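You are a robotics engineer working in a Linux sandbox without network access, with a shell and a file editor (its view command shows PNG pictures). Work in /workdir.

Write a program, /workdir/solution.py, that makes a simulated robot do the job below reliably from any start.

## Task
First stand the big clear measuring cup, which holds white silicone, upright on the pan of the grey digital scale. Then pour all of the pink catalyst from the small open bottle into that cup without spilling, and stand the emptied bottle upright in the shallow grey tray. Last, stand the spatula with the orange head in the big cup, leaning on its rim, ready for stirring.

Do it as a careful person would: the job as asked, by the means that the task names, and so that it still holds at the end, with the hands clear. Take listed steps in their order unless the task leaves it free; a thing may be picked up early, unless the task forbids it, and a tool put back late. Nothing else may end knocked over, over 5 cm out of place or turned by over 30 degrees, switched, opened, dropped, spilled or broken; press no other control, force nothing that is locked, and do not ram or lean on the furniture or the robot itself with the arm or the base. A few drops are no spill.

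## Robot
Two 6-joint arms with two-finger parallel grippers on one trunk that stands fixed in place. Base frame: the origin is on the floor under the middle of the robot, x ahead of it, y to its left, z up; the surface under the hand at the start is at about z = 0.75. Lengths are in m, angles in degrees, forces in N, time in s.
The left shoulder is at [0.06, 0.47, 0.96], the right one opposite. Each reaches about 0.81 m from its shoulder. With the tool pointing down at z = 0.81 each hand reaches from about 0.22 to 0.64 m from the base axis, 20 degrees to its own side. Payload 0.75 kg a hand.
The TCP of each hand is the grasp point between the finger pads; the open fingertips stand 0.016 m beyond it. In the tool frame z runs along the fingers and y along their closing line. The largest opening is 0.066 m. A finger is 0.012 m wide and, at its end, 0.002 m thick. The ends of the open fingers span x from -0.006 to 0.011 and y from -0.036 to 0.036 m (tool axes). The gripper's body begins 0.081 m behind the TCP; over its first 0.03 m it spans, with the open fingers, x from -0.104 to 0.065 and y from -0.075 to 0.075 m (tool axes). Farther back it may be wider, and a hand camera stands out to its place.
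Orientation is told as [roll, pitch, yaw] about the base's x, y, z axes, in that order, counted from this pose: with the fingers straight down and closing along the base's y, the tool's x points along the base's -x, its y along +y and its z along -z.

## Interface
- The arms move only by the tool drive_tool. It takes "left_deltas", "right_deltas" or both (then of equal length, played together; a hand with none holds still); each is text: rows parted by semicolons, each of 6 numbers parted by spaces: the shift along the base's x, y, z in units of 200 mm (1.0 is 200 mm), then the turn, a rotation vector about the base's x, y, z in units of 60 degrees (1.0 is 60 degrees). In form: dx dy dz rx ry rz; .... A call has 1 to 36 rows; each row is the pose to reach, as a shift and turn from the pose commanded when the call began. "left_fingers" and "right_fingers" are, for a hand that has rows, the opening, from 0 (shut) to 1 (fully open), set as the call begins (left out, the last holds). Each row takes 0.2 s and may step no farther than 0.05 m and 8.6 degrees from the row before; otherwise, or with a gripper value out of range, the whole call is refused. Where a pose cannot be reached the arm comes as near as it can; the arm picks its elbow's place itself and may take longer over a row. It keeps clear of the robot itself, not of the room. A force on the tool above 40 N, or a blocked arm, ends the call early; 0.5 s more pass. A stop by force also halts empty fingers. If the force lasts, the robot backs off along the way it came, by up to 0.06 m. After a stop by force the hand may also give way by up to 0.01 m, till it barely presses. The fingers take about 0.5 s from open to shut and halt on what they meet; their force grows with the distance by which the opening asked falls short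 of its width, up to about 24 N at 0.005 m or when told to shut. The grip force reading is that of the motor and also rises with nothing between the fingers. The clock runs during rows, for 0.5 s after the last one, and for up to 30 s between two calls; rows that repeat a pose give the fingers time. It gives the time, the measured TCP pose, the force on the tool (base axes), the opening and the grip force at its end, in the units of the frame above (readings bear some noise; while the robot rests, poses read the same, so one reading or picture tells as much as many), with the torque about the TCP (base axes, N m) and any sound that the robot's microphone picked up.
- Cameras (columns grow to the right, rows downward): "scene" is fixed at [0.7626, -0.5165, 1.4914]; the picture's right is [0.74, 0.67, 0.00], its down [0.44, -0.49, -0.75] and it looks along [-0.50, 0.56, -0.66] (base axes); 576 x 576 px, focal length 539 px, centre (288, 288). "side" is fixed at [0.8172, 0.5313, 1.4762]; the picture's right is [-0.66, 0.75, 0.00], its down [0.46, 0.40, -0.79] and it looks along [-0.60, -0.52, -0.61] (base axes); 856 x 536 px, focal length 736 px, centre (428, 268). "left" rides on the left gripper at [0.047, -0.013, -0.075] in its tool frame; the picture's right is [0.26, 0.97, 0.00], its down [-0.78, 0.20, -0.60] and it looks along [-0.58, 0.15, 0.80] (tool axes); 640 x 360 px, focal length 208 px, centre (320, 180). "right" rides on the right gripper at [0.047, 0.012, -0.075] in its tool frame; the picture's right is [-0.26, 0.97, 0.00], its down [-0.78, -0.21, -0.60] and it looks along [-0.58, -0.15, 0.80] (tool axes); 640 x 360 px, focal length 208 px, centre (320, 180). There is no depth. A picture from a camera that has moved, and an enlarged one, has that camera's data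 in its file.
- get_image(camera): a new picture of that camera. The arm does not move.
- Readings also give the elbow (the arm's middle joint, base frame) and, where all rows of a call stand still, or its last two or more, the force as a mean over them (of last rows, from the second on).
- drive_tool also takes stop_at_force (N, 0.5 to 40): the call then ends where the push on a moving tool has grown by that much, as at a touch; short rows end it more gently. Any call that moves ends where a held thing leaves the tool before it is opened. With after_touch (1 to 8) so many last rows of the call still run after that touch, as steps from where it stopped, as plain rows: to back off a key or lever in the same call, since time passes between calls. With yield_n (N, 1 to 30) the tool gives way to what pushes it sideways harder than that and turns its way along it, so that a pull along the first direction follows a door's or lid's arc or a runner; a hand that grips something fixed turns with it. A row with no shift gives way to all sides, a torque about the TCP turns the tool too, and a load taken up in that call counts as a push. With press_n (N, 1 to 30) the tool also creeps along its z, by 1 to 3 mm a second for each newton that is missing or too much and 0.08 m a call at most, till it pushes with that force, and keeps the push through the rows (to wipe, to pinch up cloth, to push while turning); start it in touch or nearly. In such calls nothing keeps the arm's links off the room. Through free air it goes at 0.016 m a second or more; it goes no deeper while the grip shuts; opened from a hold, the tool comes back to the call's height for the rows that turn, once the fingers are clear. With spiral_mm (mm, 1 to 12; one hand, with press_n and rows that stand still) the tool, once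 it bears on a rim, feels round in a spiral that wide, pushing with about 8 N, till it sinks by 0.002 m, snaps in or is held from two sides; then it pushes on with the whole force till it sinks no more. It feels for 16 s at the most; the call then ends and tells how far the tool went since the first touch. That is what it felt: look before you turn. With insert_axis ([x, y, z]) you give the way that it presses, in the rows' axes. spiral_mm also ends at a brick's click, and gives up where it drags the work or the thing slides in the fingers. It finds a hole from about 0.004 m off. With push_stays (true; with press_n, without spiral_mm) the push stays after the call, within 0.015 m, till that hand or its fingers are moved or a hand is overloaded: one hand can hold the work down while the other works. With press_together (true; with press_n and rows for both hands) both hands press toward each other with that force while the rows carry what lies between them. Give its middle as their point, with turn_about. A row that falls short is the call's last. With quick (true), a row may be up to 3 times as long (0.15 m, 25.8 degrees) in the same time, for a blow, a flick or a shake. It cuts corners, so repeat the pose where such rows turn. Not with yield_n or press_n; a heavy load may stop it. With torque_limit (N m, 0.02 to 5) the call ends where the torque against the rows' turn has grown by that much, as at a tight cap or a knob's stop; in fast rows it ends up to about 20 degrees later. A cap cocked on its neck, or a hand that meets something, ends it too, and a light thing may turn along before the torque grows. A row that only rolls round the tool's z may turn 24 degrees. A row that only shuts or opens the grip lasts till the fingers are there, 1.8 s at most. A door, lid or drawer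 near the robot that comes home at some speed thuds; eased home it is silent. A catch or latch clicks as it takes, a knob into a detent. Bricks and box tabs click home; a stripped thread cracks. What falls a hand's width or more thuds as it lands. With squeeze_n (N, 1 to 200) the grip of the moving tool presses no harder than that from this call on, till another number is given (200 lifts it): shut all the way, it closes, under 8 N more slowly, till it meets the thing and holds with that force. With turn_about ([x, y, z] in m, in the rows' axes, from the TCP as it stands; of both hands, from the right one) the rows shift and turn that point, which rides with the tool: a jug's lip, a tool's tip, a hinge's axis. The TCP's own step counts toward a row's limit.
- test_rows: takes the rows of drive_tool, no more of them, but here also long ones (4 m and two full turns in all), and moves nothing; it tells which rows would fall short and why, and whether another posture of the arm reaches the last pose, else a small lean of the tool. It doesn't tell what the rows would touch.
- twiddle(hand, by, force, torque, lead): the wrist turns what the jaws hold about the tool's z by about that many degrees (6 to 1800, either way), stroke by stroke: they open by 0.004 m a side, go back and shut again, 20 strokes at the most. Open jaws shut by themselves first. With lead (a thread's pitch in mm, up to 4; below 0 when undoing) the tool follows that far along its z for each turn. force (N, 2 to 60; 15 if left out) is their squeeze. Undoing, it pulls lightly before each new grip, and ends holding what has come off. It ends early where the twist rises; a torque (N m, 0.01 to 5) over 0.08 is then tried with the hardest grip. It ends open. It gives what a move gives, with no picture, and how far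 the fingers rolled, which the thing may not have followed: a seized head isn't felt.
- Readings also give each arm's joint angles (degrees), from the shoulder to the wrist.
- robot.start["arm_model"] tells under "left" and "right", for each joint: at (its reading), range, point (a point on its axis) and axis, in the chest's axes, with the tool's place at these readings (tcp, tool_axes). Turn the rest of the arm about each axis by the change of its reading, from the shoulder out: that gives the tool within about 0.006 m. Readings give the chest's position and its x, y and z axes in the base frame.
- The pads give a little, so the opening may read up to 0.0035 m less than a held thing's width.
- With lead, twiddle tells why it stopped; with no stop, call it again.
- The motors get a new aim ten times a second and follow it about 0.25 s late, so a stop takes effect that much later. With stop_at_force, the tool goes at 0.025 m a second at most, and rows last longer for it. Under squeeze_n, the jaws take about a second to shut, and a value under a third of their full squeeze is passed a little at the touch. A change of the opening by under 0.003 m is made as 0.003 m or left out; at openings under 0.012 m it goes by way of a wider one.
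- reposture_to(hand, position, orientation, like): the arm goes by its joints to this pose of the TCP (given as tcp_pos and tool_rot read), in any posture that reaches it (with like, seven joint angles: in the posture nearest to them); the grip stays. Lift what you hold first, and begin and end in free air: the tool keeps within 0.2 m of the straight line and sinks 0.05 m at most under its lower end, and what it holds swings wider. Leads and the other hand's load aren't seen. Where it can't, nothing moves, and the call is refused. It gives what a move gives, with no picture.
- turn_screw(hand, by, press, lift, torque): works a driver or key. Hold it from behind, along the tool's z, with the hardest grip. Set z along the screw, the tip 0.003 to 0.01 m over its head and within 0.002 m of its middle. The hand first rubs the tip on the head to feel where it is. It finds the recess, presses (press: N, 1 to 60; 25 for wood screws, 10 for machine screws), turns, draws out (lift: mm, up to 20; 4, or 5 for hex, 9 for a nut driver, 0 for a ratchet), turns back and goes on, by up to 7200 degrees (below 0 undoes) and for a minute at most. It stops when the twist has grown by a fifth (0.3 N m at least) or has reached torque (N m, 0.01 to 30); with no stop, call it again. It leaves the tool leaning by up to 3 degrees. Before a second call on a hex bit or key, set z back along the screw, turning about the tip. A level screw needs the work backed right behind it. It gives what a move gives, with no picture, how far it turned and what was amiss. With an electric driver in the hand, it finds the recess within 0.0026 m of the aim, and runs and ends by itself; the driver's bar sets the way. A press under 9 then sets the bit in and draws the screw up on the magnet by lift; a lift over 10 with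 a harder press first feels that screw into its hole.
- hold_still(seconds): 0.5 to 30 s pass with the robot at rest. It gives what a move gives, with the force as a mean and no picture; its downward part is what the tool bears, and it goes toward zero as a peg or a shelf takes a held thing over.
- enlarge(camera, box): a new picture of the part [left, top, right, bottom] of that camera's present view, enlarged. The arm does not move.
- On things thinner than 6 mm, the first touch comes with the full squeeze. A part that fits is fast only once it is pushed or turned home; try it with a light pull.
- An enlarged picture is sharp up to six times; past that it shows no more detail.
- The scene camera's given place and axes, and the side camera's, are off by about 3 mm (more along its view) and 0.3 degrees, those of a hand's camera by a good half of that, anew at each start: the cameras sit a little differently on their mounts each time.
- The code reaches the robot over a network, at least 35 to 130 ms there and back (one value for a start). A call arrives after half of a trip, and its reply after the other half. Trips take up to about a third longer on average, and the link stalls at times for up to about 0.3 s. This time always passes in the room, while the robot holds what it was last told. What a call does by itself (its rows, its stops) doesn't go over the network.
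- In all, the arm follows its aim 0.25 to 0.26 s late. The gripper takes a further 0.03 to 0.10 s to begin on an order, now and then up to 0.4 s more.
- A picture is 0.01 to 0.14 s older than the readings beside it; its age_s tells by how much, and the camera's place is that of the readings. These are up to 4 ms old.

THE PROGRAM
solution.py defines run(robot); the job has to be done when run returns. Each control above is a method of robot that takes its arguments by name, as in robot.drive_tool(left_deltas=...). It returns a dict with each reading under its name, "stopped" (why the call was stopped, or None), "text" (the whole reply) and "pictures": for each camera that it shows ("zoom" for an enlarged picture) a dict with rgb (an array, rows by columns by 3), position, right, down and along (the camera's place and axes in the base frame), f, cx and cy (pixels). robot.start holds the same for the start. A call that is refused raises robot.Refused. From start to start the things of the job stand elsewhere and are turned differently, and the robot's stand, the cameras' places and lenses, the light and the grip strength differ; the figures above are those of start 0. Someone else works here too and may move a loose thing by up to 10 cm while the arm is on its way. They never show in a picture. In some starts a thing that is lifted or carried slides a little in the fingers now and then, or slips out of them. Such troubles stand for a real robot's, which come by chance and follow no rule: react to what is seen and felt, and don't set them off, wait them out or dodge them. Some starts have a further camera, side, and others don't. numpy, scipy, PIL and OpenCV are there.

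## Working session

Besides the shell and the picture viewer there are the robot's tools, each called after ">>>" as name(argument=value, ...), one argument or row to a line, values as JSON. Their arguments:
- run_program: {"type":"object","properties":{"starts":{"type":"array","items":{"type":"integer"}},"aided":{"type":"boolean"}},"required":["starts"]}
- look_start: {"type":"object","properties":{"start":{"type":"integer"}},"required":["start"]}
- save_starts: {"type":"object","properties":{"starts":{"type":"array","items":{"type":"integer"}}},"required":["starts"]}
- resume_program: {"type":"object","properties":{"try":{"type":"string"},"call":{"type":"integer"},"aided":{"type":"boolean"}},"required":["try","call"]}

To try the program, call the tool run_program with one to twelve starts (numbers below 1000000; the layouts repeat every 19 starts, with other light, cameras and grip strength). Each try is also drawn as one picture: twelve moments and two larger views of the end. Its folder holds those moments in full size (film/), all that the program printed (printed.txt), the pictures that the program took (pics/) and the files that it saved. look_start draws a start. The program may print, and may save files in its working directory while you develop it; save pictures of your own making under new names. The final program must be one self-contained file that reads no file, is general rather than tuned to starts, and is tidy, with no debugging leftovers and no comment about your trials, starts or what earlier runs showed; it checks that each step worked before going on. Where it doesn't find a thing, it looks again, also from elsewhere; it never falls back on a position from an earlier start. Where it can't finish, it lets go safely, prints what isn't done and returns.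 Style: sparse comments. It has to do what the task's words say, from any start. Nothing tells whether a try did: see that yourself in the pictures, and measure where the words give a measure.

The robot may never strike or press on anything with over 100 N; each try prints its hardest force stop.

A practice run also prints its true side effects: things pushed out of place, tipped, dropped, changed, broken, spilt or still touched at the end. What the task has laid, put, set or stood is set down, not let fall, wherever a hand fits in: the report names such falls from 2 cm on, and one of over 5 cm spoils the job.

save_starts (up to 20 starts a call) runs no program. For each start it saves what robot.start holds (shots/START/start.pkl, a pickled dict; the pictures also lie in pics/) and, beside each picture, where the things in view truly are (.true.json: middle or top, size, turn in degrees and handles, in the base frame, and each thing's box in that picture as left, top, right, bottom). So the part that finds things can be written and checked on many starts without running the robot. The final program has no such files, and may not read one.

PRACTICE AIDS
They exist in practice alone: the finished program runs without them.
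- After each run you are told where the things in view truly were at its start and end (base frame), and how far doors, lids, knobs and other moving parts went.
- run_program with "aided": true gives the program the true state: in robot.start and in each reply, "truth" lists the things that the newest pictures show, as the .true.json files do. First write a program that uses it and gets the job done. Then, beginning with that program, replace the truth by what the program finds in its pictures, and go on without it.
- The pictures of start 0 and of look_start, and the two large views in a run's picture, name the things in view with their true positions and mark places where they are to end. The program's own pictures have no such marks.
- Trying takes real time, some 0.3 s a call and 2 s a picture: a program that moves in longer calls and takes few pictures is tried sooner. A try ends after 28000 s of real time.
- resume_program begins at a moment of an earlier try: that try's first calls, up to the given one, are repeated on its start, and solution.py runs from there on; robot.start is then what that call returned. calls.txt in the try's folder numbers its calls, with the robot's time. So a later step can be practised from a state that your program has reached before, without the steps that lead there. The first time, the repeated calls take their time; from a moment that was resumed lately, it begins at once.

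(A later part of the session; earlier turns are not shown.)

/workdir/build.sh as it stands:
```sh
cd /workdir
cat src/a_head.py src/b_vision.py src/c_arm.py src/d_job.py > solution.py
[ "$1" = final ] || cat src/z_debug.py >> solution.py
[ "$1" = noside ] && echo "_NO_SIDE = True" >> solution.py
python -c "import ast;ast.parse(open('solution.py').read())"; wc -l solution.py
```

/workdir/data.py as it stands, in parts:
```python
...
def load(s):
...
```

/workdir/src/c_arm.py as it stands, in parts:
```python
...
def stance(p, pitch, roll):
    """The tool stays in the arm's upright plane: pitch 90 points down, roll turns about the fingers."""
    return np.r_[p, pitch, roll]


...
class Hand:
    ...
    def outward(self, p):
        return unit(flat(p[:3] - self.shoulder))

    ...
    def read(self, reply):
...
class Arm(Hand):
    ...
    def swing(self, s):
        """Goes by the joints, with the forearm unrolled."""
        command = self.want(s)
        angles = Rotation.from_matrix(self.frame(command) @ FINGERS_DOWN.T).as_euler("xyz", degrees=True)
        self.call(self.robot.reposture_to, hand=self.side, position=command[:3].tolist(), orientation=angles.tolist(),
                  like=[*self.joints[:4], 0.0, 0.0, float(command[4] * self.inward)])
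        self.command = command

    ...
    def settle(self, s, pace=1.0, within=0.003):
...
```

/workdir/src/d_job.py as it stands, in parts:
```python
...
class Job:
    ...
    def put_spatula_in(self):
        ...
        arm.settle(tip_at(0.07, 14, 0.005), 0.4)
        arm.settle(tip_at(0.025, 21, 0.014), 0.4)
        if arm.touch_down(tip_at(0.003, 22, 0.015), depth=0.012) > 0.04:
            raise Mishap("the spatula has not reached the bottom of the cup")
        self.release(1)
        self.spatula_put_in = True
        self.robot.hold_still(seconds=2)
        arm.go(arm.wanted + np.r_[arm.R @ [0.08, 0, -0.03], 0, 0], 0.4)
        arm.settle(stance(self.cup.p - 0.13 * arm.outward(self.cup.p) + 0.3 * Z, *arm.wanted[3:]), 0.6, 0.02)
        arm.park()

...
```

```bash
cd /workdir && cat src/b_vision.py
```

```text
# ---------------------------------------------------------------- shapes

PINK, ORANGE, TEAL, CREAM, SLATE, TINTED, RIDGE, GROOVE, HIDDEN = range(9)


class Sketch:
    """Edges and colour probes of a thing, in its own frame (origin under its middle)."""

    def __init__(self):
        self.edges, self.probes = [], []

    def curve(self, points, weight, one_sided=False):
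        """A one-sided curve is seen only from the right of the way it runs."""
        points = np.asarray(points, float)
        steps = np.diff(points, axis=0)
        steps /= np.linalg.norm(steps, axis=1, keepdims=True)
        share = np.full(len(steps), weight / len(steps))
        self.edges.append(np.c_[(points[1:] + points[:-1]) / 2, steps, share, one_sided * np.cross(steps, Z)])

    def line(self, start, end, weight, count=8):
        self.curve(np.linspace(start, end, count + 1), weight)

    def arc(self, radius, z, weight, half=180, count=48):
        self.curve(ring(radius, z, np.linspace(-half, half, count + 1)), weight)

    def colour(self, layer, points, weight):
        points = np.asarray(points, float)
        self.probes.append(np.c_[points, np.tile([layer, weight / len(points)], (len(points), 1))])

    def done(self):
        self.edges = np.vstack(self.edges).astype(np.float32)
        self.probes = np.vstack(self.probes).astype(np.float32)
        return self


def ring(radius, z, degrees=np.arange(0, 360, 45)):
    a = np.radians(degrees)
    return np.c_[radius * np.cos(a), radius * np.sin(a), np.full(len(a), z)]


def rectangle(length, width, corner, z):
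    points = []
    for k, (sx, sy) in enumerate([(1, 1), (-1, 1), (-1, -1), (1, -1)]):
        middle = [sx * (length / 2 - corner), sy * (width / 2 - corner), 0]
        points += list(middle + ring(corner, z, 90 * k + np.array([0, 30, 60, 90])))
    points = np.array(points + points[:1])
    along = np.r_[0, np.cumsum(np.linalg.norm(np.diff(points, axis=0), axis=1))]
    return np.array([np.interp(np.linspace(0, along[-1], 65), along, c) for c in points.T]).T


def patch(xs, ys, z):
    return [(x, y, z) for x in xs for y in ys]


def cup_radius(z):
    return CUP_FOOT + 0.0085 * z / CUP_HEIGHT


def outline_angle(radius, distance):
    return np.degrees(np.arccos(min(radius / max(distance, 1e-6), 1)))


def cup_sketch(distance, mixed=False):
    """Round things are sketched as seen from their +x side, this far from their axis."""
    s = Sketch()
    s.arc(CUP_RIM, CUP_HEIGHT - 0.0015, 0.6 if mixed else 0.45)
    if distance > 0.15:
        half = outline_angle(CUP_FOOT, distance)
        s.arc(CUP_FOOT, 0, 0.13, half - 10, 14)
        for side in (-half, half):
            s.line(*(ring(cup_radius(z), z, [side])[0] for z in (0.005, 0.1)), 0.06)
    layer, level = (PINK, SILICONE + 0.012) if mixed else (CREAM, SILICONE)
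    if not mixed:
        s.arc(cup_radius(level) - 0.0005, level, 0.3, count=36)
    s.colour(layer, np.r_[ring(0.012, level), ring(0.028, level)], 0.3)
    s.colour(layer, ring(0.06, level, [60, 90, 120, -60, -90, -120]), -0.3)
    if mixed:
        s.colour(layer, ring(0.036, level, np.arange(0, 360, 20)), 0.15)
        s.colour(layer, ring(0.046, level, np.arange(80, 281, 20)), -0.15)
    return s.done()


def bottle_sketch(distance, filled=True):
    s = Sketch()
    half = outline_angle(BOTTLE_RADIUS, distance)
    s.arc(BOTTLE_RADIUS - 0.0015, 0.001, 0.2, half - 10, 16)
    for z in (0.01, 0.045, 0.054):
        s.arc(BOTTLE_RADIUS, z, 0.1, half - 10, 16)
    for z in (0.01, 0.054):
        s.curve(ring(BOTTLE_RADIUS, z, np.linspace(half + 20, 340 - half, 17)), 0.02 if filled else 0.1)
    s.colour(TEAL, ring(BOTTLE_RADIUS, 0.0495, np.linspace(10 - half, half - 10, 9)), 0.15)
    s.arc(0.0125, 0.0925, 0.2, count=20)
    s.colour(GROOVE, ring(0.0113, 0.0925, np.arange(0, 360, 15)), 0.3)
    s.colour(GROOVE, np.r_[ring(0.0113, 0.086), ring(0.0113, 0.099)], -0.2)
    for side in (-half, half):
        s.line(*(ring(BOTTLE_RADIUS, z, [side])[0] for z in (0.004, 0.07)), 0.225, 14)
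        s.line(*(ring(MOUTH_RADIUS, z, [side])[0] for z in (0.095, 0.107)), 0.05, 4)
    liquid = np.vstack([ring(0.019, z, [-50, 0, 50]) for z in (0.005, 0.02, 0.035)] + [ring(0.012, 0.05)])
    s.colour(PINK, liquid, 0.5 * filled)
    s.colour(PINK, patch([0], [-0.036, 0.036], 0.05) + patch([0], [-0.036, 0.036], 0.02)
             + patch([0.032], [-0.012, 0.012], 0), -0.5 * filled)
    return s.done()


def scale_sketch(_):
    """The origin is under the middle of the pan; the keys lie toward -x."""
    s = Sketch()
    s.curve(rectangle(0.137, 0.14, 0.02, PAN_HEIGHT), 0.6)
    s.curve(rectangle(0.185, 0.145, 0.022, 0.02) - 0.022 * X, 0.3)
    for y in (-0.047, 0.047):
        s.curve(ring(0.008, 0.022, np.linspace(0, 360, 9)) + [-0.091, y, 0], 0.05)
    s.colour(SLATE, patch([-0.055, 0, 0.055], [-0.055, 0, 0.055], PAN_HEIGHT), 0.5)
    s.colour(SLATE, patch([-0.09, 0.11], [-0.02, 0.02], 0.02) + patch([0], [-0.11, 0.11], 0.02), -0.5)
    return s.done()


def tray_sketch(_):
    s = Sketch()
    rim = rectangle(TRAY_LENGTH - 0.002, TRAY_WIDTH - 0.002, 0.008, TRAY_HEIGHT)
    s.curve(rim, 0.7)
    s.curve(rectangle(TRAY_LENGTH, TRAY_WIDTH, 0.009, 0), 0.5, one_sided=True)
    s.curve(rectangle(TRAY_LENGTH - 0.005, TRAY_WIDTH - 0.005, 0.007, TRAY_FLOOR)[::-1], 0.3, one_sided=True)
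    s.colour(RIDGE, rim[1:], 0.5)
    s.colour(TINTED, patch([-0.06, 0, 0.06], [-0.025, 0.025], TRAY_FLOOR), -0.5)
    return s.done()


def spatula_sketch(_):
    """The head lies toward +x."""
    s = Sketch()
    tip, neck, z = SPATULA_LENGTH / 2, SPATULA_LENGTH / 2 - HEAD_LENGTH, 0.005
    for side in (-1, 1):
        s.line([-tip, side * 0.0075, z], [neck, side * 0.0075, z], 0.22, 16)
        s.line([neck, side * 0.007, z], [neck + 0.02, side * 0.017, z], 0.06, 3)
        s.line([neck + 0.02, side * 0.017, z], [tip, side * 0.017, z], 0.12, 8)
    s.line([tip, -0.013, z], [tip, 0.013, z], 0.12, 5)
    s.line([-tip, -0.005, z], [-tip, 0.005, z], 0.04, 2)
    s.line([neck, -0.005, z], [neck, 0.005, z], 0.04, 2)
    s.colour(ORANGE, patch(np.linspace(neck + 0.02, tip - 0.006, 5), [-0.009, 0.009], z), 0.5)
    s.colour(TEAL, patch(np.linspace(0.006 - tip, neck - 0.006, 10), [0], z), 0.5)
    return s.done()


Thing = namedtuple("Thing", "name sketch turns size height enough")
CUP = Thing("cup", cup_sketch, 0, 0.09, CUP_HEIGHT, 0.42)
MIXTURE = Thing("cup with catalyst", partial(cup_sketch, mixed=True), 0, 0.09, CUP_HEIGHT, 0.42)
BOTTLE = Thing("bottle", bottle_sketch, 0, 0.075, BOTTLE_HEIGHT, 0.68)
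BARE_BOTTLE = Thing("empty bottle", partial(bottle_sketch, filled=False), 0, 0.075, BOTTLE_HEIGHT, 0.55)
SCALE = Thing("scale", scale_sketch, 360, 0.15, PAN_HEIGHT, 0.8)
TRAY = Thing("tray", tray_sketch, 180, 0.125, TRAY_HEIGHT, 0.65)
SPATULA = Thing("spatula", spatula_sketch, 360, 0.135, 0.008, 1.2)


# ---------------------------------------------------------------- pictures

def ramp(x, low, high):
    return np.clip((x - low) / (high - low), 0, 1)


class View:
    """A picture turned into maps of edge direction and colour, with its camera."""

    def __init__(self, picture):
        self.eye = np.array(picture["position"], float)
        self.axes = np.array([picture[k] for k in ("right", "down", "along")], float)
        self.f, self.centre = picture["f"], np.array([picture["cx"], picture["cy"]])
        self.rgb = np.asarray(picture["rgb"])
        self.size = np.array(self.rgb.shape[1::-1])
        lab = cv2.GaussianBlur(self.white_balanced_lab(), (0, 0), 0.7)
        self.colours = self.colour_maps(lab)
        self.edges = self.edge_maps(lab) * (1 - self.colours[..., HIDDEN, None])
        self.blurred = {}

    def white_balanced_lab(self):
        rgb = self.rgb.astype(np.float32) / 255
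        top, low = rgb.max(2), rgb.min(2)
        pale = (top - low < 0.2 * top) & (top < 0.99) & (top > 0.35)
        if pale.sum() > 100:
            pale &= top >= np.percentile(top[pale], 40)
            rgb = np.clip(0.8 * rgb / np.median(rgb[pale], axis=0), 0, 1)
        return cv2.cvtColor(rgb.astype(np.float32), cv2.COLOR_RGB2Lab)

    @staticmethod
    def colour_maps(lab):
        light, a, b = np.moveaxis(lab, 2, 0)
        chroma, hue = np.hypot(a, b), np.degrees(np.arctan2(b, a))

        def near(middle, width):
            return ramp(np.abs(wrap(hue - middle)), width + 8, width)

        dark = ((light < 36) & (chroma < 8)).astype(np.uint8)
        dark = cv2.morphologyEx(dark, cv2.MORPH_OPEN, np.ones((7, 7), np.uint8))
        ridge = cv2.morphologyEx(light, cv2.MORPH_TOPHAT, np.ones((7, 7), np.uint8))
        groove = cv2.morphologyEx(light, cv2.MORPH_BLACKHAT, np.ones((13, 13), np.uint8))
        return np.dstack([
            near(30, 11) * ramp(chroma, 6, 16),
            near(57, 7) * ramp(chroma, 22, 34),
            near(-150, 14) * ramp(chroma, 4, 10),
            near(92, 30) * ramp(b, 1.5, 5) * ramp(chroma, 16, 12) * ramp(light, 55, 65),
            near(-98, 22) * ramp(chroma, 2.5, 5) * ramp(chroma, 16, 12) * ramp(light, 76, 68),
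            ramp(chroma, 5, 9),
            ramp(ridge, 1.5, 6),
            ramp(groove, 6, 22) * ramp(chroma, 16, 10),
            cv2.dilate(dark, np.ones((7, 7), np.uint8)),
        ]).astype(np.float32)

    @staticmethod
    def edge_maps(lab):
        """Twice the edge's direction as a vector, whose length saturates above the grain."""
        gx = cv2.Sobel(lab, cv2.CV_32F, 1, 0, scale=0.125)
        gy = cv2.Sobel(lab, cv2.CV_32F, 0, 1, scale=0.125)
        xx, yy, xy = (gx * gx).sum(2), (gy * gy).sum(2), (gx * gy).sum(2)
        grain = max(5 * np.percentile(xx + yy, 35), 0.3)
        return np.dstack([xx - yy, 2 * xy]) / (xx + yy + grain)[..., None]

    def project(self, points):
        q = (points - self.eye) @ self.axes.T
        return self.centre + self.f * q[..., :2] / np.maximum(q[..., 2:], 1e-3)

    def pixels(self, metres, point):
        return metres * self.f / max((point - self.eye) @ self.axes[2], 0.03)

    def sample(self, blur, points):
        """Edge and colour maps at points given in the camera's axes."""
        blur = round(2 ** (round(2 * np.log2(max(blur, 0.7))) / 2), 1)
        if blur not in self.blurred:
            self.blurred[blur] = cv2.GaussianBlur(np.dstack([self.edges, self.colours]), (0, 0), blur)
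        depth = np.maximum(points[..., 2], 1e-3)
        u, v = (np.float32(self.centre[k] - 0.5 + self.f * points[..., k] / depth) for k in (0, 1))
        return cv2.remap(self.blurred[blur], u, v, cv2.INTER_LINEAR)

    def match(self, thing, ps, Rs, blur, sketch):
        """How well the thing fits the picture in each of these poses."""
        if not thing.turns:
            local = np.einsum("kji,kj->ki", Rs, self.eye - ps)
            Rs = Rs @ Rotation.from_euler("z", np.arctan2(local[:, 1:2], local[:, :1])).as_matrix()
        M = np.float32(self.axes @ Rs).transpose(0, 2, 1)
        origin = np.float32((ps - self.eye) @ self.axes.T)[:, None]
        points, along = sketch.edges[:, :3] @ M + origin, sketch.edges[:, 3:6] @ M
        du, dv = (along[..., k] * points[..., 2] - points[..., k] * along[..., 2] for k in (0, 1))
        maps = self.sample(blur, points)
        fit = (maps[..., 0] * (dv * dv - du * du) - maps[..., 1] * 2 * du * dv) / (du * du + dv * dv + 1e-12)
        if sketch.edges[:, 7:].any():
            fit *= ((sketch.edges[:, 7:] @ M) * points).sum(2) <= 0
        maps = self.sample(blur, sketch.probes[:, :3] @ M + origin)
        colours = maps[:, np.arange(len(sketch.probes)), 2 + sketch.probes[:, 3].astype(int)]
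        return fit @ sketch.edges[:, 6] * max(blur / 2, 1) ** 0.5 + colours @ sketch.probes[:, 4]

    def sketch(self, thing, pose):
        return thing.sketch(np.linalg.norm((pose.R.T @ (self.eye - pose.p))[:2]))

    def share_seen(self, thing, pose):
        edges = self.sketch(thing, pose).edges
        uv = self.project(pose.p + edges[:, :3] @ pose.R.T).astype(int)
        inside = np.all((uv >= 0) & (uv < self.size), axis=1)
        clear = 1 - self.colours[uv[inside, 1], uv[inside, 0], HIDDEN]
        return clear @ edges[inside, 6] / edges[:, 6].sum()

    def search(self, thing, floor, keep=3):
        """The likeliest poses of the thing anywhere on the table."""
        step = 0.012 if thing.turns else 0.006
        xs, ys = np.meshgrid(np.arange(0.18, 0.71, step), np.arange(-0.6, 0.6, step))
        ps = np.c_[xs.ravel(), ys.ravel(), floor(thing, xs.ravel(), ys.ravel())]
        middle = self.eye + self.axes[2] * (TABLE - self.eye[2]) / self.axes[2, 2]
        sketch, blur = thing.sketch(0.5), self.pixels(0.45 * step, middle)
        turns = [turn(Z, yaw) for yaw in np.arange(0, max(thing.turns, 1), 10)]
        scores = np.array([self.match(thing, ps, np.tile(R, (len(ps), 1, 1)), blur, sketch) for R in turns])
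        best = scores.max(0).reshape(xs.shape)
        peaks = np.flatnonzero(best == ndimage.maximum_filter(best, int(0.05 / step)))
        peaks = peaks[np.argsort(-best.ravel()[peaks])[:keep]]
        return [Pose(ps[k], turns[scores[:, k].argmax()]) for k in peaks]

    def fit(self, thing, guess, shift, twist, pivot=None, tries=300):
        """The best pose near the guess, and its score.

        shift (m) and twist (degrees) say how far off it may be along and about each base axis.
        """
        rng = np.random.default_rng(0)
        spread = np.r_[np.ones(3) * shift, np.radians(np.ones(3) * twist)]
        pivot = guess.p if pivot is None else pivot
        sketch = self.sketch(thing, guess)
        middle = guess.p + guess.R[:, 2] * thing.height / 2
        reach = spread[:3].max() + spread[3:].max() * max(np.linalg.norm(middle - pivot), 0.05)
        finest = np.clip(self.pixels(0.0006, middle), 1, 2)

        def poses(samples):
            turns = Rotation.from_rotvec(samples[:, 3:] * spread[3:]).as_matrix()
            return pivot + turns @ (guess.p - pivot) + samples[:, :3] * spread[:3], turns @ guess.R

        def scores(samples, blur):
            return self.match(thing, *poses(samples), blur, sketch) - 0.015 * (samples ** 2).sum(1)

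        def narrow_down(coarsest, first):
            mean, root = np.zeros(6), np.eye(6)
            for k, blur in enumerate([*np.geomspace(coarsest, finest, 11), finest, finest, finest]):
                samples = mean + rng.standard_normal((tries if k else first, 6)) @ root.T
                elite = samples[np.argsort(-scores(samples, blur))[:tries // 10]]
                mean = elite.mean(0)
                root = np.linalg.cholesky(1.2 * np.cov(elite.T) + 0.15 * root @ root.T + 1e-7 * np.eye(6))
            return mean

        results = np.array([narrow_down(np.clip(self.pixels(share * reach, middle), 1.5, limit), count * tries)
                            for share, limit, count in ((0.4, 11, 4), (0.2, 6, 8), (0.1, 3, 16))])
        ps, Rs = poses(results[[scores(results, finest).argmax()]])
        pose = Pose(ps[0], Rs[0])
        return pose, self.match(thing, ps, Rs, finest, sketch)[0] / max(self.share_seen(thing, pose), 0.65)

    def fit_on_table(self, thing, guess):
        return self.fit(thing, guess, [0.014, 0.014, 0], [0, 0, 5 if thing.turns else 0], tries=120)

    def share_of(self, layer, points):
        """The share of each row of points that has this colour."""
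        return self.sample(1, (points - self.eye) @ self.axes.T)[..., 2 + layer].mean(1)


def take_view(robot, camera):
    return View(robot.get_image(camera=camera)["pictures"][camera])


class RoomCameras:
    def __init__(self, robot):
        self.robot = robot
        self.views = {name: View(picture) for name, picture in robot.start["pictures"].items()
                      if name in ("scene", "side")}

    def close_up(self, name, middle, size):
        view = self.views[name]
        half = min(view.pixels(size + 0.015, middle), view.size.min() / 2)
        u, v = np.clip(view.project(middle), half, view.size - half)
        box = [int(u - half), int(v - half), int(u + half), int(v + half)]
        return View(self.robot.enlarge(camera=name, box=box)["pictures"]["zoom"])

    def close_fit(self, name, thing, guess):
        return self.close_up(name, guess.p + Z * thing.height / 2, thing.size).fit_on_table(thing, guess)

    def still_see(self, thing, pose):
        fits = (self.close_fit(name, thing, pose) for name in self.views)
        return any(score > 1.2 * thing.enough and apart(now.p, pose.p) < 0.015 for now, score in fits)

    def find(self, thing, floor):
        """Ranks the likely places in the whole pictures, then checks the best ones enlarged."""
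        self.views = {name: take_view(self.robot, name) for name in self.views}
        views, ranked = self.views.values(), []
        for guess in [guess for view in views for guess in view.search(thing, floor)]:
            if all(apart(guess.p, pose.p) > 0.015 for _, pose in ranked):
                fits = sorted((view.fit_on_table(thing, guess) for view in views), key=lambda fit: -fit[1])
                ranked.append((fits[0][1] + 0.5 * sum(score for _, score in fits[1:]), fits[0][0]))
        for _, guess in sorted(ranked, key=lambda entry: -entry[0])[:2]:
            fits = [self.close_fit(name, thing, guess)
                    for name, view in self.views.items() if view.share_seen(thing, guess) > 0.35]
            poses = [pose for pose, score in sorted(fits, key=lambda fit: -fit[1]) if score > thing.enough]
            if poses:
                return Pose(np.mean([pose.p for pose in poses if apart(pose.p, poses[0].p) < 0.025], 0), poses[0].R)
        return None

    def comb(self, thing, floor):
        """Searches the table piece by piece in enlarged pictures."""
        for name in self.views:
            for middle in np.array(patch([0.32, 0.55], [-0.1, 0.15, -0.35, 0.4], TABLE + thing.height / 2)):
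                view = self.close_up(name, middle, 0.17)
                for guess in view.search(thing, floor):
                    if view.fit_on_table(thing, guess)[1] > 0.8 * thing.enough:
                        pose, score = self.close_fit(name, thing, guess)
                        if score > thing.enough:
                            return pose
        return None
```

```bash
cd /workdir && ls runs | tail -30; grep -l "blocked" runs/*/trace.txt 2>/dev/null | tail; cat tr.sh; grep -B4 -A2 "blocked" runs/030_start60/trace.txt | cut -c1-220
```

```text
023_start46
023_start47
023_start48
023_start49
024_start49
025_start39
026_start39
027_start39
028_start39
029_start39
030_start57
030_start59
030_start60
030_start62
030_start63
030_start64
030_start68
030_start69
031_start60
032_start60
033_start60
034_start60
035_start60
035_start69
035_start70
035_start71
035_start72
035_start73
035_start74
035_start75
runs/030_start60/trace.txt
runs/035_start60/trace.txt
# tr.sh run [from] [to] : condensed trace (-a as 4th arg: with moves)
f=/workdir/runs/$1/trace.txt
python - "$f" "${2:-0}" "${3:-9999}" "$4" <<'P'
import sys,re
L=open(sys.argv[1]).read().split('\n'); out=[]; pend={}
for l in L:
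    try: t=float(l.split()[0])
    except: 
        if l.strip() and 'File' in l and 'solution' in l: out.append(l.strip())
        elif re.match(r'\S+(Error|Mishap)',l): out.append(l[:200])
        continue
    if not float(sys.argv[2])<=t<=float(sys.argv[3]): continue
    l=re.sub(r' +',' ',l).strip().replace('[ ','[').replace(' ]',']')
    if sys.argv[4]!='-a':
        if ' go ' in l or '+ ' in l: continue
        if 'TRUE' in l: pend[l.split()[2]]=l; continue
        out+=pend.values(); pend={}
    else: l=re.sub(r' F \[.*?\]','',l)
    out.append(l[:170])
print('\n'.join(out+list(pend.values())))
P
 293.2         go r [   0.375    0.055    0.938   22.    -168.   ] err [2.1 3.7 4.4] off [ 3.  0.  1.  1. -1.] F [-0.4, -1.8, 2.4] w 0.0133 q [  59   28    0  100    0  -15 -169] #218
 293.2   touch right -1.9
 295.1   fingers right 1 0.0659
 300.5         go r [   0.39     0.047    1.022   22.    -168.   ] err [ -1.7   4.6 -25.3] off [ 3.  0.  1.  1. -1.] F [0.4, -2.4, -9.4] w 0.0659 q [  58   22    0   96   -6   -2 -161] #221
 302.1   !! drive_tool stopped in row 5 (right hand): the arm was blocked; the commanded pose is now the measured one {}
 302.1 MISHAP stopped in row 5 (right hand): the arm was blocked; the commanded pose is now the measured one
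 303.4         go r [   0.374    0.036    1.06    25.26  -154.429] err [  5.5   2.1 -23.5] off [ 2. -4. -8.  0.  0.] F [-0.8, -1.4, -9.5] w 0.0659 q [  57   16    0   95    3    6 -163] #223
 306.2         go r [ 0.296 -0.428  1.08  90.     0.   ] err [ 7.1 11.7  0.7] off [0. 0. 3. 0. 0.] F [12.4, 3.3, 4.9] w 0.0659 q [ 10 -21   0 108   0  94   0] #224
```

```bash
cd /workdir && cp -r src src_035 && python - <<'P'
p='src/d_job.py'
s=open(p).read()
old="""        arm.settle(stance(self.cup.p - 0.13 * arm.outward(self.cup.p) + 0.3 * Z, *arm.wanted[3:]), 0.6, 0.02)
"""
new="""        arm.swing(stance(self.cup.p - 0.13 * arm.outward(self.cup.p) + 0.31 * Z, *arm.wanted[3:]))
"""
assert old in s
open(p,'w').write(s.replace(old,new))
P
sh build.sh noside; python - <<'P'
import pickle,glob
n=[ (int(f.split('/')[1]), 'side' in pickle.load(open(f,'rb'))['pictures']) for f in glob.glob('shots/*/start.pkl')]
print(sorted(k for k,v in n if not v), len(n))
P
```

```text
1161 solution.py
[] 59
```

>>> run_program(
  starts=[60,76,77,78,79,80,81,82],
)

```text
start 60: the program ran to its end; ended at 309 s after 212 calls; force stops 0; side effects: none; picture: runs/036_start60/film.png
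truly, at the start (base frame, m): big measuring cup middle [0.283, 0.321, 0.811], turned -17.0 degrees; scale pan top [0.342, 0.05, 0.775], turned -88.0 degrees; catalyst bottle middle [0.47, -0.04, 0.804], turned -135.0 degrees; drying tray middle [0.298, -0.126, 0.761], turned -1.0 degrees; mixing spatula middle [0.361, -0.346, 0.754], turned 65.0 degrees; scale tare key middle [0.251, 0.003, 0.772], slid to -0.0 (shut 0.0, open 0.002); scale power key middle [0.251, 0.097, 0.772], slid to -0.0 (shut 0.0, open 0.002); digital scale middle [0.32, 0.05, 0.762], turned -90.0 degrees; silicone can cap middle [0.56, -0.286, 0.92], turned -82.0 degrees
truly, at the end (base frame, m): big measuring cup middle [0.341, 0.044, 0.836], turned -32.0 degrees; scale pan top [0.342, 0.05, 0.775], turned -88.0 degrees; catalyst bottle middle [0.302, -0.149, 0.808], turned -127.0 degrees; drying tray middle [0.3, -0.123, 0.761], turned -1.0 degrees; mixing spatula middle [0.366, 0.053, 0.874], turned -157.0 degrees; silicone can cap middle [0.56, -0.286, 0.92], turned -82.0 degrees; can of silicone middle [0.565, -0.318, 0.843], turned -82.0 degrees; small measuring cup middle [0.53, -0.475, 0.788], turned -70.0 degrees; hot glue stick middle [0.23, -0.625, 0.755], turned -15.0 degrees; used stick with cured rubber on it middle [0.35, -0.65, 0.751], turned -78.0 degrees; hot glue stick middle [0.22, -0.655, 0.755], turned -2.0 degrees; microfibre cloth middle [0.515, 0.568, 0.761], its own corners [[0.439, 0.651, 0.753], [0.435, 0.641, 0.759], [0.423, 0.636, 0.762], [0.445, 0.652, 0.77]], 27% lying open; wooden mixing stick middle [0.634, -0.485, 0.827], turned -164.0 degrees; wooden mixing stick middle [0.651, -0.448, 0.827], turned 102.0 degrees; notebook middle [0.265, 0.735,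 0.756], turned 7.0 degrees
truly, parts that move: scale tare key slides from 0 (shut) to 2 (open) mm: -0 at the start, -0 to -0 on the way, -0 at the end; scale power key slides from 0 (shut) to 2 (open) mm: -0 at the start, -0 to -0 on the way, -0 at the end; glue gun trigger turns from 0 (shut) to 20 (open) degrees: -0 at the start, -0 to -0 on the way, -0 at the end
t 307.8 real 1175 pics 66 done 4 ['215.5 spatula is not where it was']

start 76: the program ran to its end; ended at 333 s after 243 calls; force stops 0; side effects: none; picture: runs/036_start76/film.png
truly, at the start (base frame, m): big measuring cup middle [0.358, 0.287, 0.811], turned -55.0 degrees; scale pan top [0.392, 0.1, 0.775], turned -88.0 degrees; catalyst bottle middle [0.46, -0.197, 0.804], turned -126.0 degrees; drying tray middle [0.29, -0.08, 0.761], turned -90.0 degrees; mixing spatula middle [0.366, -0.273, 0.754], turned 175.0 degrees; scale power key middle [0.301, 0.147, 0.772], slid to -0.0 (shut 0.0, open 0.002); scale tare key middle [0.301, 0.053, 0.772], slid to -0.0 (shut 0.0, open 0.002); digital scale middle [0.37, 0.1, 0.762], turned -90.0 degrees; silicone can cap middle [0.61, -0.236, 0.92], turned -82.0 degrees
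truly, at the end (base frame, m): big measuring cup middle [0.393, 0.096, 0.836], turned -62.0 degrees; scale pan top [0.392, 0.1, 0.775], turned -88.0 degrees; catalyst bottle middle [0.298, -0.078, 0.808], turned -96.0 degrees; drying tray middle [0.292, -0.077, 0.761], turned -90.0 degrees; mixing spatula middle [0.414, 0.112, 0.874], turned -140.0 degrees; hot glue stick middle [0.28, -0.575, 0.755], turned -15.0 degrees; hot glue stick middle [0.27, -0.605, 0.755], turned -2.0 degrees; used stick with cured rubber on it middle [0.4, -0.6, 0.751], turned -78.0 degrees; silicone can cap middle [0.61, -0.236, 0.92], turned -82.0 degrees; small measuring cup middle [0.58, -0.425, 0.788], turned -70.0 degrees; scale power key middle [0.301, 0.147, 0.772], slid to -0.0 (shut 0.0, open 0.002); can of silicone middle [0.615, -0.268, 0.843], turned -82.0 degrees; glue gun trigger middle [0.31, -0.747, 0.766], turned to -0.0 degrees (shut 0.0, open 20.0)
truly, parts that move: scale power key slides from 0 (shut) to 2 (open) mm: -0 at the start, -0 to -0 on the way, -0 at the end; scale tare key slides from 0 (shut) to 2 (open) mm: -0 at the start, -0 to -0 on the way, -0 at the end; glue gun trigger turns from 0 (shut) to 20 (open) degrees: -0 at the start, -0 to -0 on the way, -0 at the end
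t 332.5 real 1147 pics 66 done 4 ['83.2 right hand fell short', '95.2 right hand fell short', '242.6 spatula is not between the fingers']

start 77: the program ran to its end; ended at 288 s after 211 calls; force stops 0; side effects: none; picture: runs/036_start77/film.png
truly, at the start (base frame, m): big measuring cup middle [0.449, 0.359, 0.811], turned 70.0 degrees; scale pan top [0.392, 0.1, 0.775], turned -88.0 degrees; catalyst bottle middle [0.414, -0.042, 0.804], turned 171.0 degrees; drying tray middle [0.29, -0.08, 0.761], turned -90.0 degrees; mixing spatula middle [0.314, -0.274, 0.754], turned -137.0 degrees; scale power key middle [0.301, 0.147, 0.772], slid to -0.0 (shut 0.0, open 0.002); scale tare key middle [0.301, 0.053, 0.772], slid to -0.0 (shut 0.0, open 0.002); digital scale middle [0.37, 0.1, 0.762], turned -90.0 degrees; silicone can cap middle [0.61, -0.236, 0.92], turned -82.0 degrees
truly, at the end (base frame, m): big measuring cup middle [0.392, 0.089, 0.836], turned 47.0 degrees; scale pan top [0.392, 0.1, 0.775], turned -88.0 degrees; catalyst bottle middle [0.297, -0.08, 0.808], turned 179.0 degrees; drying tray middle [0.292, -0.077, 0.761], turned -90.0 degrees; mixing spatula middle [0.391, 0.115, 0.874], turned -87.0 degrees; hot glue stick middle [0.28, -0.575, 0.755], turned -15.0 degrees; hot glue stick middle [0.27, -0.605, 0.755], turned -2.0 degrees; used stick with cured rubber on it middle [0.4, -0.6, 0.751], turned -78.0 degrees; silicone can cap middle [0.61, -0.236, 0.92], turned -82.0 degrees; small measuring cup middle [0.58, -0.425, 0.788], turned -70.0 degrees; scale power key middle [0.301, 0.147, 0.772], slid to -0.0 (shut 0.0, open 0.002); can of silicone middle [0.615, -0.268, 0.843], turned -82.0 degrees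; glue gun trigger middle [0.31, -0.747, 0.766], turned to -0.0 degrees (shut 0.0, open 20.0)
truly, parts that move: scale power key slides from 0 (shut) to 2 (open) mm: -0 at the start, -0 to -0 on the way, -0 at the end; scale tare key slides from 0 (shut) to 2 (open) mm: -0 at the start, -0 to -0 on the way, -0 at the end; glue gun trigger turns from 0 (shut) to 20 (open) degrees: -0 at the start, -0 to -0 on the way, -0 at the end
t 287.8 real 1037 pics 61 done 4 []

start 78: the program ran to its end; ended at 289 s after 197 calls; force stops 0; side effects: none; picture: runs/036_start78/film.png
truly, at the start (base frame, m): big measuring cup middle [0.363, 0.437, 0.811], turned 78.0 degrees; scale pan top [0.392, 0.15, 0.775], turned -88.0 degrees; catalyst bottle middle [0.539, -0.015, 0.804], turned -154.0 degrees; drying tray middle [0.326, -0.003, 0.761], turned 1.0 degrees; mixing spatula middle [0.414, -0.24, 0.754], turned -9.0 degrees; scale power key middle [0.301, 0.197, 0.772], slid to -0.0 (shut 0.0, open 0.002); digital scale middle [0.37, 0.15, 0.762], turned -90.0 degrees; scale tare key middle [0.301, 0.103, 0.772], slid to -0.0 (shut 0.0, open 0.002); hot glue stick middle [0.28, -0.525, 0.755], turned -15.0 degrees; hot glue stick middle [0.27, -0.555, 0.755], turned -2.0 degrees; used stick with cured rubber on it middle [0.4, -0.55, 0.751], turned -78.0 degrees
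truly, at the end (base frame, m): big measuring cup middle [0.394, 0.141, 0.836], turned 48.0 degrees; scale pan top [0.392, 0.15, 0.775], turned -88.0 degrees; catalyst bottle middle [0.3, -0.014, 0.808], turned -129.0 degrees; drying tray middle [0.327, -0.001, 0.761], turned 1.0 degrees; mixing spatula middle [0.393, 0.167, 0.875], turned -89.0 degrees; hot glue stick middle [0.28, -0.525, 0.755], turned -15.0 degrees; hot glue stick middle [0.27, -0.555, 0.755], turned -2.0 degrees; used stick with cured rubber on it middle [0.4, -0.55, 0.751], turned -78.0 degrees; scale power key middle [0.301, 0.197, 0.772], slid to -0.0 (shut 0.0, open 0.002); small measuring cup middle [0.58, -0.375, 0.788], turned -70.0 degrees; glue gun trigger middle [0.31, -0.697, 0.766], turned to -0.0 degrees (shut 0.0, open 20.0); silicone can cap middle [0.61, -0.186, 0.92], turned -82.0 degrees; cordless glue gun middle [0.303, -0.705, 0.766], turned -70.0 degrees; digital scale middle [0.37, 0.15, 0.762], turned -90.0 degrees; can of silicone middle [0.615, -0.218, 0.843], turned -82.0 degrees; scale tare key middle [0.301, 0.103, 0.772], slid to -0.0 (shut 0.0, open 0.002)
truly, parts that move: scale power key slides from 0 (shut) to 2 (open) mm: -0 at the start, -0 to -0 on the way, -0 at the end; scale tare key slides from 0 (shut) to 2 (open) mm: -0 at the start, -0 to -0 on the way, -0 at the end; glue gun trigger turns from 0 (shut) to 20 (open) degrees: -0 at the start, -0 to -0 on the way, -0 at the end
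t 288.8 real 1099 pics 56 done 4 []

start 79: the program ran to its end; ended at 300 s after 208 calls; force stops 0; side effects: none; picture: runs/036_start79/film.png
truly, at the start (base frame, m): big measuring cup middle [0.283, 0.321, 0.811], turned -17.0 degrees; scale pan top [0.342, 0.05, 0.775], turned -88.0 degrees; catalyst bottle middle [0.47, -0.04, 0.804], turned -135.0 degrees; drying tray middle [0.298, -0.126, 0.761], turned -1.0 degrees; mixing spatula middle [0.361, -0.346, 0.754], turned 65.0 degrees; scale tare key middle [0.251, 0.003, 0.772], slid to -0.0 (shut 0.0, open 0.002); scale power key middle [0.251, 0.097, 0.772], slid to -0.0 (shut 0.0, open 0.002); digital scale middle [0.32, 0.05, 0.762], turned -90.0 degrees; silicone can cap middle [0.56, -0.286, 0.92], turned -82.0 degrees
truly, at the end (base frame, m): big measuring cup middle [0.344, 0.046, 0.836], turned -28.0 degrees; scale pan top [0.342, 0.05, 0.775], turned -88.0 degrees; catalyst bottle middle [0.302, -0.137, 0.808], turned -127.0 degrees; drying tray middle [0.298, -0.125, 0.761], turned -1.0 degrees; mixing spatula middle [0.364, 0.061, 0.874], turned -142.0 degrees; silicone can cap middle [0.56, -0.286, 0.92], turned -82.0 degrees; can of silicone middle [0.565, -0.318, 0.843], turned -82.0 degrees; small measuring cup middle [0.53, -0.475, 0.788], turned -70.0 degrees; hot glue stick middle [0.23, -0.625, 0.755], turned -15.0 degrees; used stick with cured rubber on it middle [0.35, -0.65, 0.751], turned -78.0 degrees; hot glue stick middle [0.22, -0.655, 0.755], turned -2.0 degrees; microfibre cloth middle [0.515, 0.568, 0.761], its own corners [[0.439, 0.651, 0.753], [0.436, 0.641, 0.759], [0.423, 0.636, 0.762], [0.445, 0.652, 0.77]], 27% lying open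; wooden mixing stick middle [0.634, -0.485, 0.827], turned -164.0 degrees; wooden mixing stick middle [0.651, -0.449, 0.827], turned 102.0 degrees; notebook middle [0.265, 0.735, 0.756], turned 7.0 degrees
truly, parts that move: scale tare key slides from 0 (shut) to 2 (open) mm: -0 at the start, -0 to -0 on the way, -0 at the end; scale power key slides from 0 (shut) to 2 (open) mm: -0 at the start, -0 to -0 on the way, -0 at the end; glue gun trigger turns from 0 (shut) to 20 (open) degrees: -0 at the start, -0 to -0 on the way, -0 at the end
t 298.9 real 1136 pics 60 done 4 ['212.9 spatula is not where it was']

start 80: the program ran to its end; ended at 324 s after 242 calls; force stops 0; side effects: none; picture: runs/036_start80/film.png
truly, at the start (base frame, m): big measuring cup middle [0.468, 0.412, 0.811], turned 40.0 degrees; scale pan top [0.442, 0.15, 0.775], turned -88.0 degrees; catalyst bottle middle [0.502, -0.075, 0.804], turned -4.0 degrees; drying tray middle [0.325, -0.022, 0.761], turned 15.0 degrees; mixing spatula middle [0.499, -0.264, 0.754], turned -162.0 degrees; scale power key middle [0.351, 0.197, 0.772], slid to -0.0 (shut 0.0, open 0.002); scale tare key middle [0.351, 0.103, 0.772], slid to -0.0 (shut 0.0, open 0.002); digital scale middle [0.42, 0.15, 0.762], turned -90.0 degrees; hot glue stick middle [0.33, -0.525, 0.755], turned -15.0 degrees; hot glue stick middle [0.32, -0.555, 0.755], turned -2.0 degrees; used stick with cured rubber on it middle [0.45, -0.55, 0.751], turned -78.0 degrees
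truly, at the end (base frame, m): big measuring cup middle [0.442, 0.143, 0.836], turned 13.0 degrees; scale pan top [0.442, 0.15, 0.775], turned -88.0 degrees; catalyst bottle middle [0.327, -0.019, 0.808], turned 13.0 degrees; drying tray middle [0.326, -0.021, 0.761], turned 15.0 degrees; mixing spatula middle [0.465, 0.154, 0.874], turned -154.0 degrees; hot glue stick middle [0.33, -0.525, 0.755], turned -15.0 degrees; hot glue stick middle [0.32, -0.555, 0.755], turned -2.0 degrees; used stick with cured rubber on it middle [0.45, -0.55, 0.751], turned -78.0 degrees; scale power key middle [0.351, 0.197, 0.772], slid to -0.0 (shut 0.0, open 0.002); glue gun trigger middle [0.36, -0.697, 0.766], turned to -0.0 degrees (shut 0.0, open 20.0); cordless glue gun middle [0.353, -0.705, 0.766], turned -70.0 degrees; digital scale middle [0.42, 0.15, 0.762], turned -90.0 degrees; small measuring cup middle [0.63, -0.375, 0.788], turned -70.0 degrees
truly, parts that move: scale power key slides from 0 (shut) to 2 (open) mm: -0 at the start, -0 to -0 on the way, -0 at the end; scale tare key slides from 0 (shut) to 2 (open) mm: -0 at the start, -0 to -0 on the way, -0 at the end; glue gun trigger turns from 0 (shut) to 20 (open) degrees: -0 at the start, -0 to -0 on the way, -0 at the end
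t 323.7 real 1142 pics 62 done 4 ['227.9 spatula is not between the fingers']

start 81: the program ran to its end; ended at 295 s after 217 calls; force stops 0; side effects: none; picture: runs/036_start81/film.png
truly, at the start (base frame, m): big measuring cup middle [0.517, 0.29, 0.811], turned -73.0 degrees; scale pan top [0.492, 0.1, 0.775], turned -88.0 degrees; catalyst bottle middle [0.593, -0.148, 0.804], turned 75.0 degrees; drying tray middle [0.363, -0.112, 0.761], turned -45.0 degrees; mixing spatula middle [0.492, -0.263, 0.754], turned -170.0 degrees; scale power key middle [0.401, 0.147, 0.772], slid to -0.0 (shut 0.0, open 0.002); scale tare key middle [0.401, 0.053, 0.772], slid to -0.0 (shut 0.0, open 0.002); digital scale middle [0.47, 0.1, 0.762], turned -90.0 degrees
truly, at the end (base frame, m): big measuring cup middle [0.502, 0.099, 0.836], turned -83.0 degrees; scale pan top [0.492, 0.1, 0.775], turned -88.0 degrees; catalyst bottle middle [0.367, -0.111, 0.808], turned 97.0 degrees; drying tray middle [0.364, -0.111, 0.761], turned -45.0 degrees; mixing spatula middle [0.526, 0.107, 0.874], turned -161.0 degrees; hot glue stick middle [0.38, -0.575, 0.755], turned -15.0 degrees; hot glue stick middle [0.37, -0.605, 0.755], turned -2.0 degrees; used stick with cured rubber on it middle [0.5, -0.6, 0.751], turned -78.0 degrees; scale power key middle [0.401, 0.147, 0.772], slid to -0.0 (shut 0.0, open 0.002)
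truly, parts that move: scale power key slides from 0 (shut) to 2 (open) mm: -0 at the start, -0 to -0 on the way, -0 at the end; scale tare key slides from 0 (shut) to 2 (open) mm: -0 at the start, -0 to -0 on the way, -0 at the end
t 294.4 real 1099 pics 56 done 4 []

start 82: the program ran to its end; ended at 308 s after 215 calls; force stops 0; side effects: none; picture: runs/036_start82/film.png
truly, at the start (base frame, m): big measuring cup middle [0.443, 0.26, 0.811], turned 71.0 degrees; scale pan top [0.442, 0.1, 0.775], turned -88.0 degrees; catalyst bottle middle [0.454, -0.047, 0.804], turned -75.0 degrees; drying tray middle [0.308, -0.079, 0.761], turned 175.0 degrees; mixing spatula middle [0.416, -0.306, 0.754], turned -7.0 degrees; scale tare key middle [0.351, 0.053, 0.772], slid to -0.0 (shut 0.0, open 0.002); scale power key middle [0.351, 0.147, 0.772], slid to -0.0 (shut 0.0, open 0.002); digital scale middle [0.42, 0.1, 0.762], turned -90.0 degrees
truly, at the end (base frame, m): big measuring cup middle [0.448, 0.104, 0.836], turned 61.0 degrees; scale pan top [0.442, 0.1, 0.775], turned -88.0 degrees; catalyst bottle middle [0.309, -0.073, 0.808], turned -65.0 degrees; drying tray middle [0.309, -0.077, 0.761], turned 175.0 degrees; mixing spatula middle [0.447, 0.13, 0.874], turned -87.0 degrees; hot glue stick middle [0.33, -0.575, 0.755], turned -15.0 degrees; hot glue stick middle [0.32, -0.605, 0.755], turned -2.0 degrees; used stick with cured rubber on it middle [0.45, -0.6, 0.751], turned -78.0 degrees; scale power key middle [0.351, 0.147, 0.772], slid to -0.0 (shut 0.0, open 0.002); silicone can cap middle [0.66, -0.236, 0.92], turned -82.0 degrees; small measuring cup middle [0.63, -0.425, 0.788], turned -70.0 degrees
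truly, parts that move: scale tare key slides from 0 (shut) to 2 (open) mm: -0 at the start, -0 to -0 on the way, -0 at the end; scale power key slides from 0 (shut) to 2 (open) mm: -0 at the start, -0 to -0 on the way, -0 at the end; top steel cabinet drawer slides from 0 (shut) to 315 (open) mm: 0 at the start, 0 to 0 on the way, 0 at the end
t 307.4 real 1174 pics 61 done 4 []
```

```bash
cd /workdir; sh tr.sh 036_start76 70 125 -a | head -70
```

```text
71.3 go r [0.261 -0.113 1.06 25. -160.] err [-4.1 1.8 -10.9] off [-0. 1. 1. -0. -0.] w 0.066 q [61 -19 0 133 0 3 -160] #62
72.8 go r [0.362 0.053 1.06 5. -160.] err [-11.4 0.7 -2.6] off [0. 0. 3. 0. 0.] w 0.066 q [60 17 0 104 -1 -24 -159] #63
74.2 go r [0.362 0.053 0.995 5. -160.] err [1. 4. 6.9] off [11. -1. 6. -1. 0.] w 0.066 q [59 25 0 105 0 -35 -160] #64
74.2 fit 24 right cup 0.89 seen 0.74 [0.381 0.098 0.781] up [1. -0.9] yaw 0
74.2 learn right [0.4 0.1 0. -1.7 -0.7 0.7] [-0.7 -0.3 0.7 -0.1 -0.2 -0.6]
74.2 fit 24 right cup 0.89 seen 0.74 [0.384 0.097 0.778] up [0.6 -0.5] yaw -0
74.2 sight cup [0.385 0.096 0.778]
76.0 fingers right 1 0.066
76.0 fit 26 scene+ bottle 1.24 seen 1.00 [0.454 -0.196 0.75] up [0. 0.] yaw 0
76.0 find bottle [0.454 -0.196 0.75]
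78.6 go r [0.362 0.053 1.06 5. -160.] err [4.9 5.5 -24.7] off [11. -1. 6. -1. 0.] w 0.066 q [59 20 0 102 0 -26 -160] #69
81.4 go r [0.37 -0.254 1.06 36. 0.] err [1.7 3.6 -3.5] off [0. 0. 3. 0. 0.] w 0.066 q [35 -24 0 130 0 21 0] #70
83.2 !! drive_tool None {'right hand out of reach, approached as far as the arm can': "row 5 (row 5: the arm can't take that pose from this posture; short by 0.02 m and 0
83.2 MISHAP the right hand fell short
84.8 go r [0.366 -0.251 1.06 36.194 0.725] err [1.7 -3.8 -12.3] off [1. -2. -2. 0. 0.] w 0.066 q [35 -24 0 132 1 20 0] #72
87.0 go r [0.296 -0.428 1.08 90. 0.] err [0.9 -3.7 -0.9] off [0. 0. 3. 0. 0.] w 0.066 q [10 -22 0 109 0 94 0] #73
88.3 fingers right 1 0.066
89.7 fingers right 1 0.066
89.7 fit 28 scene+ bottle 1.28 seen 1.00 [0.453 -0.196 0.75] up [0. 0.] yaw 0
89.7 find bottle [0.453 -0.196 0.75]
93.1 go r [0.369 -0.254 1.06 36. 0.] err [2. 0.7 -5.2] off [0. 0. 3. 0. 0.] w 0.066 q [35 -24 0 130 0 22 0] #78
95.2 !! drive_tool None {'right hand out of reach, approached as far as the arm can': "row 5 (row 5: the arm can't take that pose from this posture; short by 0.021 m and 
95.2 MISHAP the right hand fell short
96.7 go r [0.366 -0.254 1.06 36.198 0.363] err [1.2 -1.6 -14.7] off [1. -2. -2. 0. 0.] w 0.066 q [35 -24 0 132 0 20 0] #80
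99.0 go r [0.296 -0.428 1.08 90. 0.] err [1. -3.6 -1.1] off [0. 0. 3. 0. 0.] w 0.066 q [10 -22 0 109 0 94 0] #81
100.3 fingers right 1 0.066
101.7 fingers right 1 0.066
101.7 fit 30 scene+ bottle 1.28 seen 1.00 [0.453 -0.196 0.75] up [0. 0.] yaw 0
101.7 find bottle [0.453 -0.196 0.75]
105.2 go r [0.369 -0.254 1.06 36. 0.] err [1.7 1. -4.8] off [0. 0. 3. 0. 0.] w 0.066 q [35 -24 0 130 0 22 0] #86
107.8 go r [0.369 -0.254 0.835 36. 0.] err [-6.1 3.7 8.6] off [-2. -1. 8. -1. 1.] w 0.066 q [35 11 0 150 0 -36 1] #87
108.7 go r [0.369 -0.254 0.835 36. 0.] err [-2.9 -1.1 -2.] off [4. -5. -1. -0. 0.] w 0.066 q [34 14 0 150 0 -37 0] #88
108.7 fit 31 right bottle 0.95 seen 1.00 [0.466 -0.199 0.75] up [0.5 -1.5] yaw -1
108.7 learn right [0.4 0.1 0.7 -3. -1.5 0.7] [-2.5 1.4 1.4 1.3 1.4 -0.9]
108.7 fit 31 right bottle 0.95 seen 1.00 [0.457 -0.194 0.749] up [0.5 -1.1] yaw 0
108.7 sight bottle [0.458 -0.196 0.749]
110.8 go r [0.415 -0.225 0.819 36. 0.] err [-9. 0.6 -0.7] off [4. -5. -1. -0. 0.] w 0.066 q [34 21 0 139 -1 -34 0] #90
111.8 go r [0.415 -0.225 0.819 36. 0.] err [-0.6 0.4 -0.6] off [13. -5. -0. 0. 1.] w 0.066 q [33 22 0 137 0 -32 0] #91
111.8 fit 32 right bottle 1.21 seen 1.00 [0.454 -0.194 0.75] up [1.1 -2.3] yaw 0
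111.8 sight bottle [0.456 -0.197 0.75]
114.2 go r [0.462 -0.193 0.802 36. 0.] err [0.9 -1.1 -3.6] off [13. -5. -0. 0. 1.] w 0.066 q [33 30 0 124 1 -28 0] #93
115.1 go r [0.462 -0.193 0.802 36. 0.] err [0.1 0.2 -4.] off [12. -4. 3. -0. 1.] w 0.066 q [33 30 0 124 0 -27 1] #94
116.1 go r [0.462 -0.193 0.802 36. 0.] err [-0.5 -0.3 -4.6] off [12. -4. 7. -0. 1.] w 0.066 q [33 30 0 124 0 -27 1] #95
117.1 go r [0.462 -0.193 0.802 36. 0.] err [-0.9 0.7 -3.8] off [13. -4. 12. -1. 1.] w 0.066 q [33 30 0 124 0 -27 1] #96
117.1 fit 33 right empty bottle 1.29 seen 0.91 [0.453 -0.195 0.75] up [1.6 -2.1] yaw 0
117.1 sight empty bottle [0.455 -0.198 0.75]
119.0 fingers right 0 0.0406
119.0 fit 34 right empty bottle 1.24 seen 0.86 [0.045 0.005 0.022] up [-46. -2.9] yaw -129
120.9 go r [0.462 -0.193 0.827 36. 0.] err [0.5 1.1 -5.2] off [13. -4. 12. -1. 1.] w 0.0406 q [33 26 0 124 0 -23 1] #100
120.9 fit 35 right empty bottle 1.24 seen 0.85 [0.044 0.004 0.022] up [-45.9 -3.1] yaw -129
```

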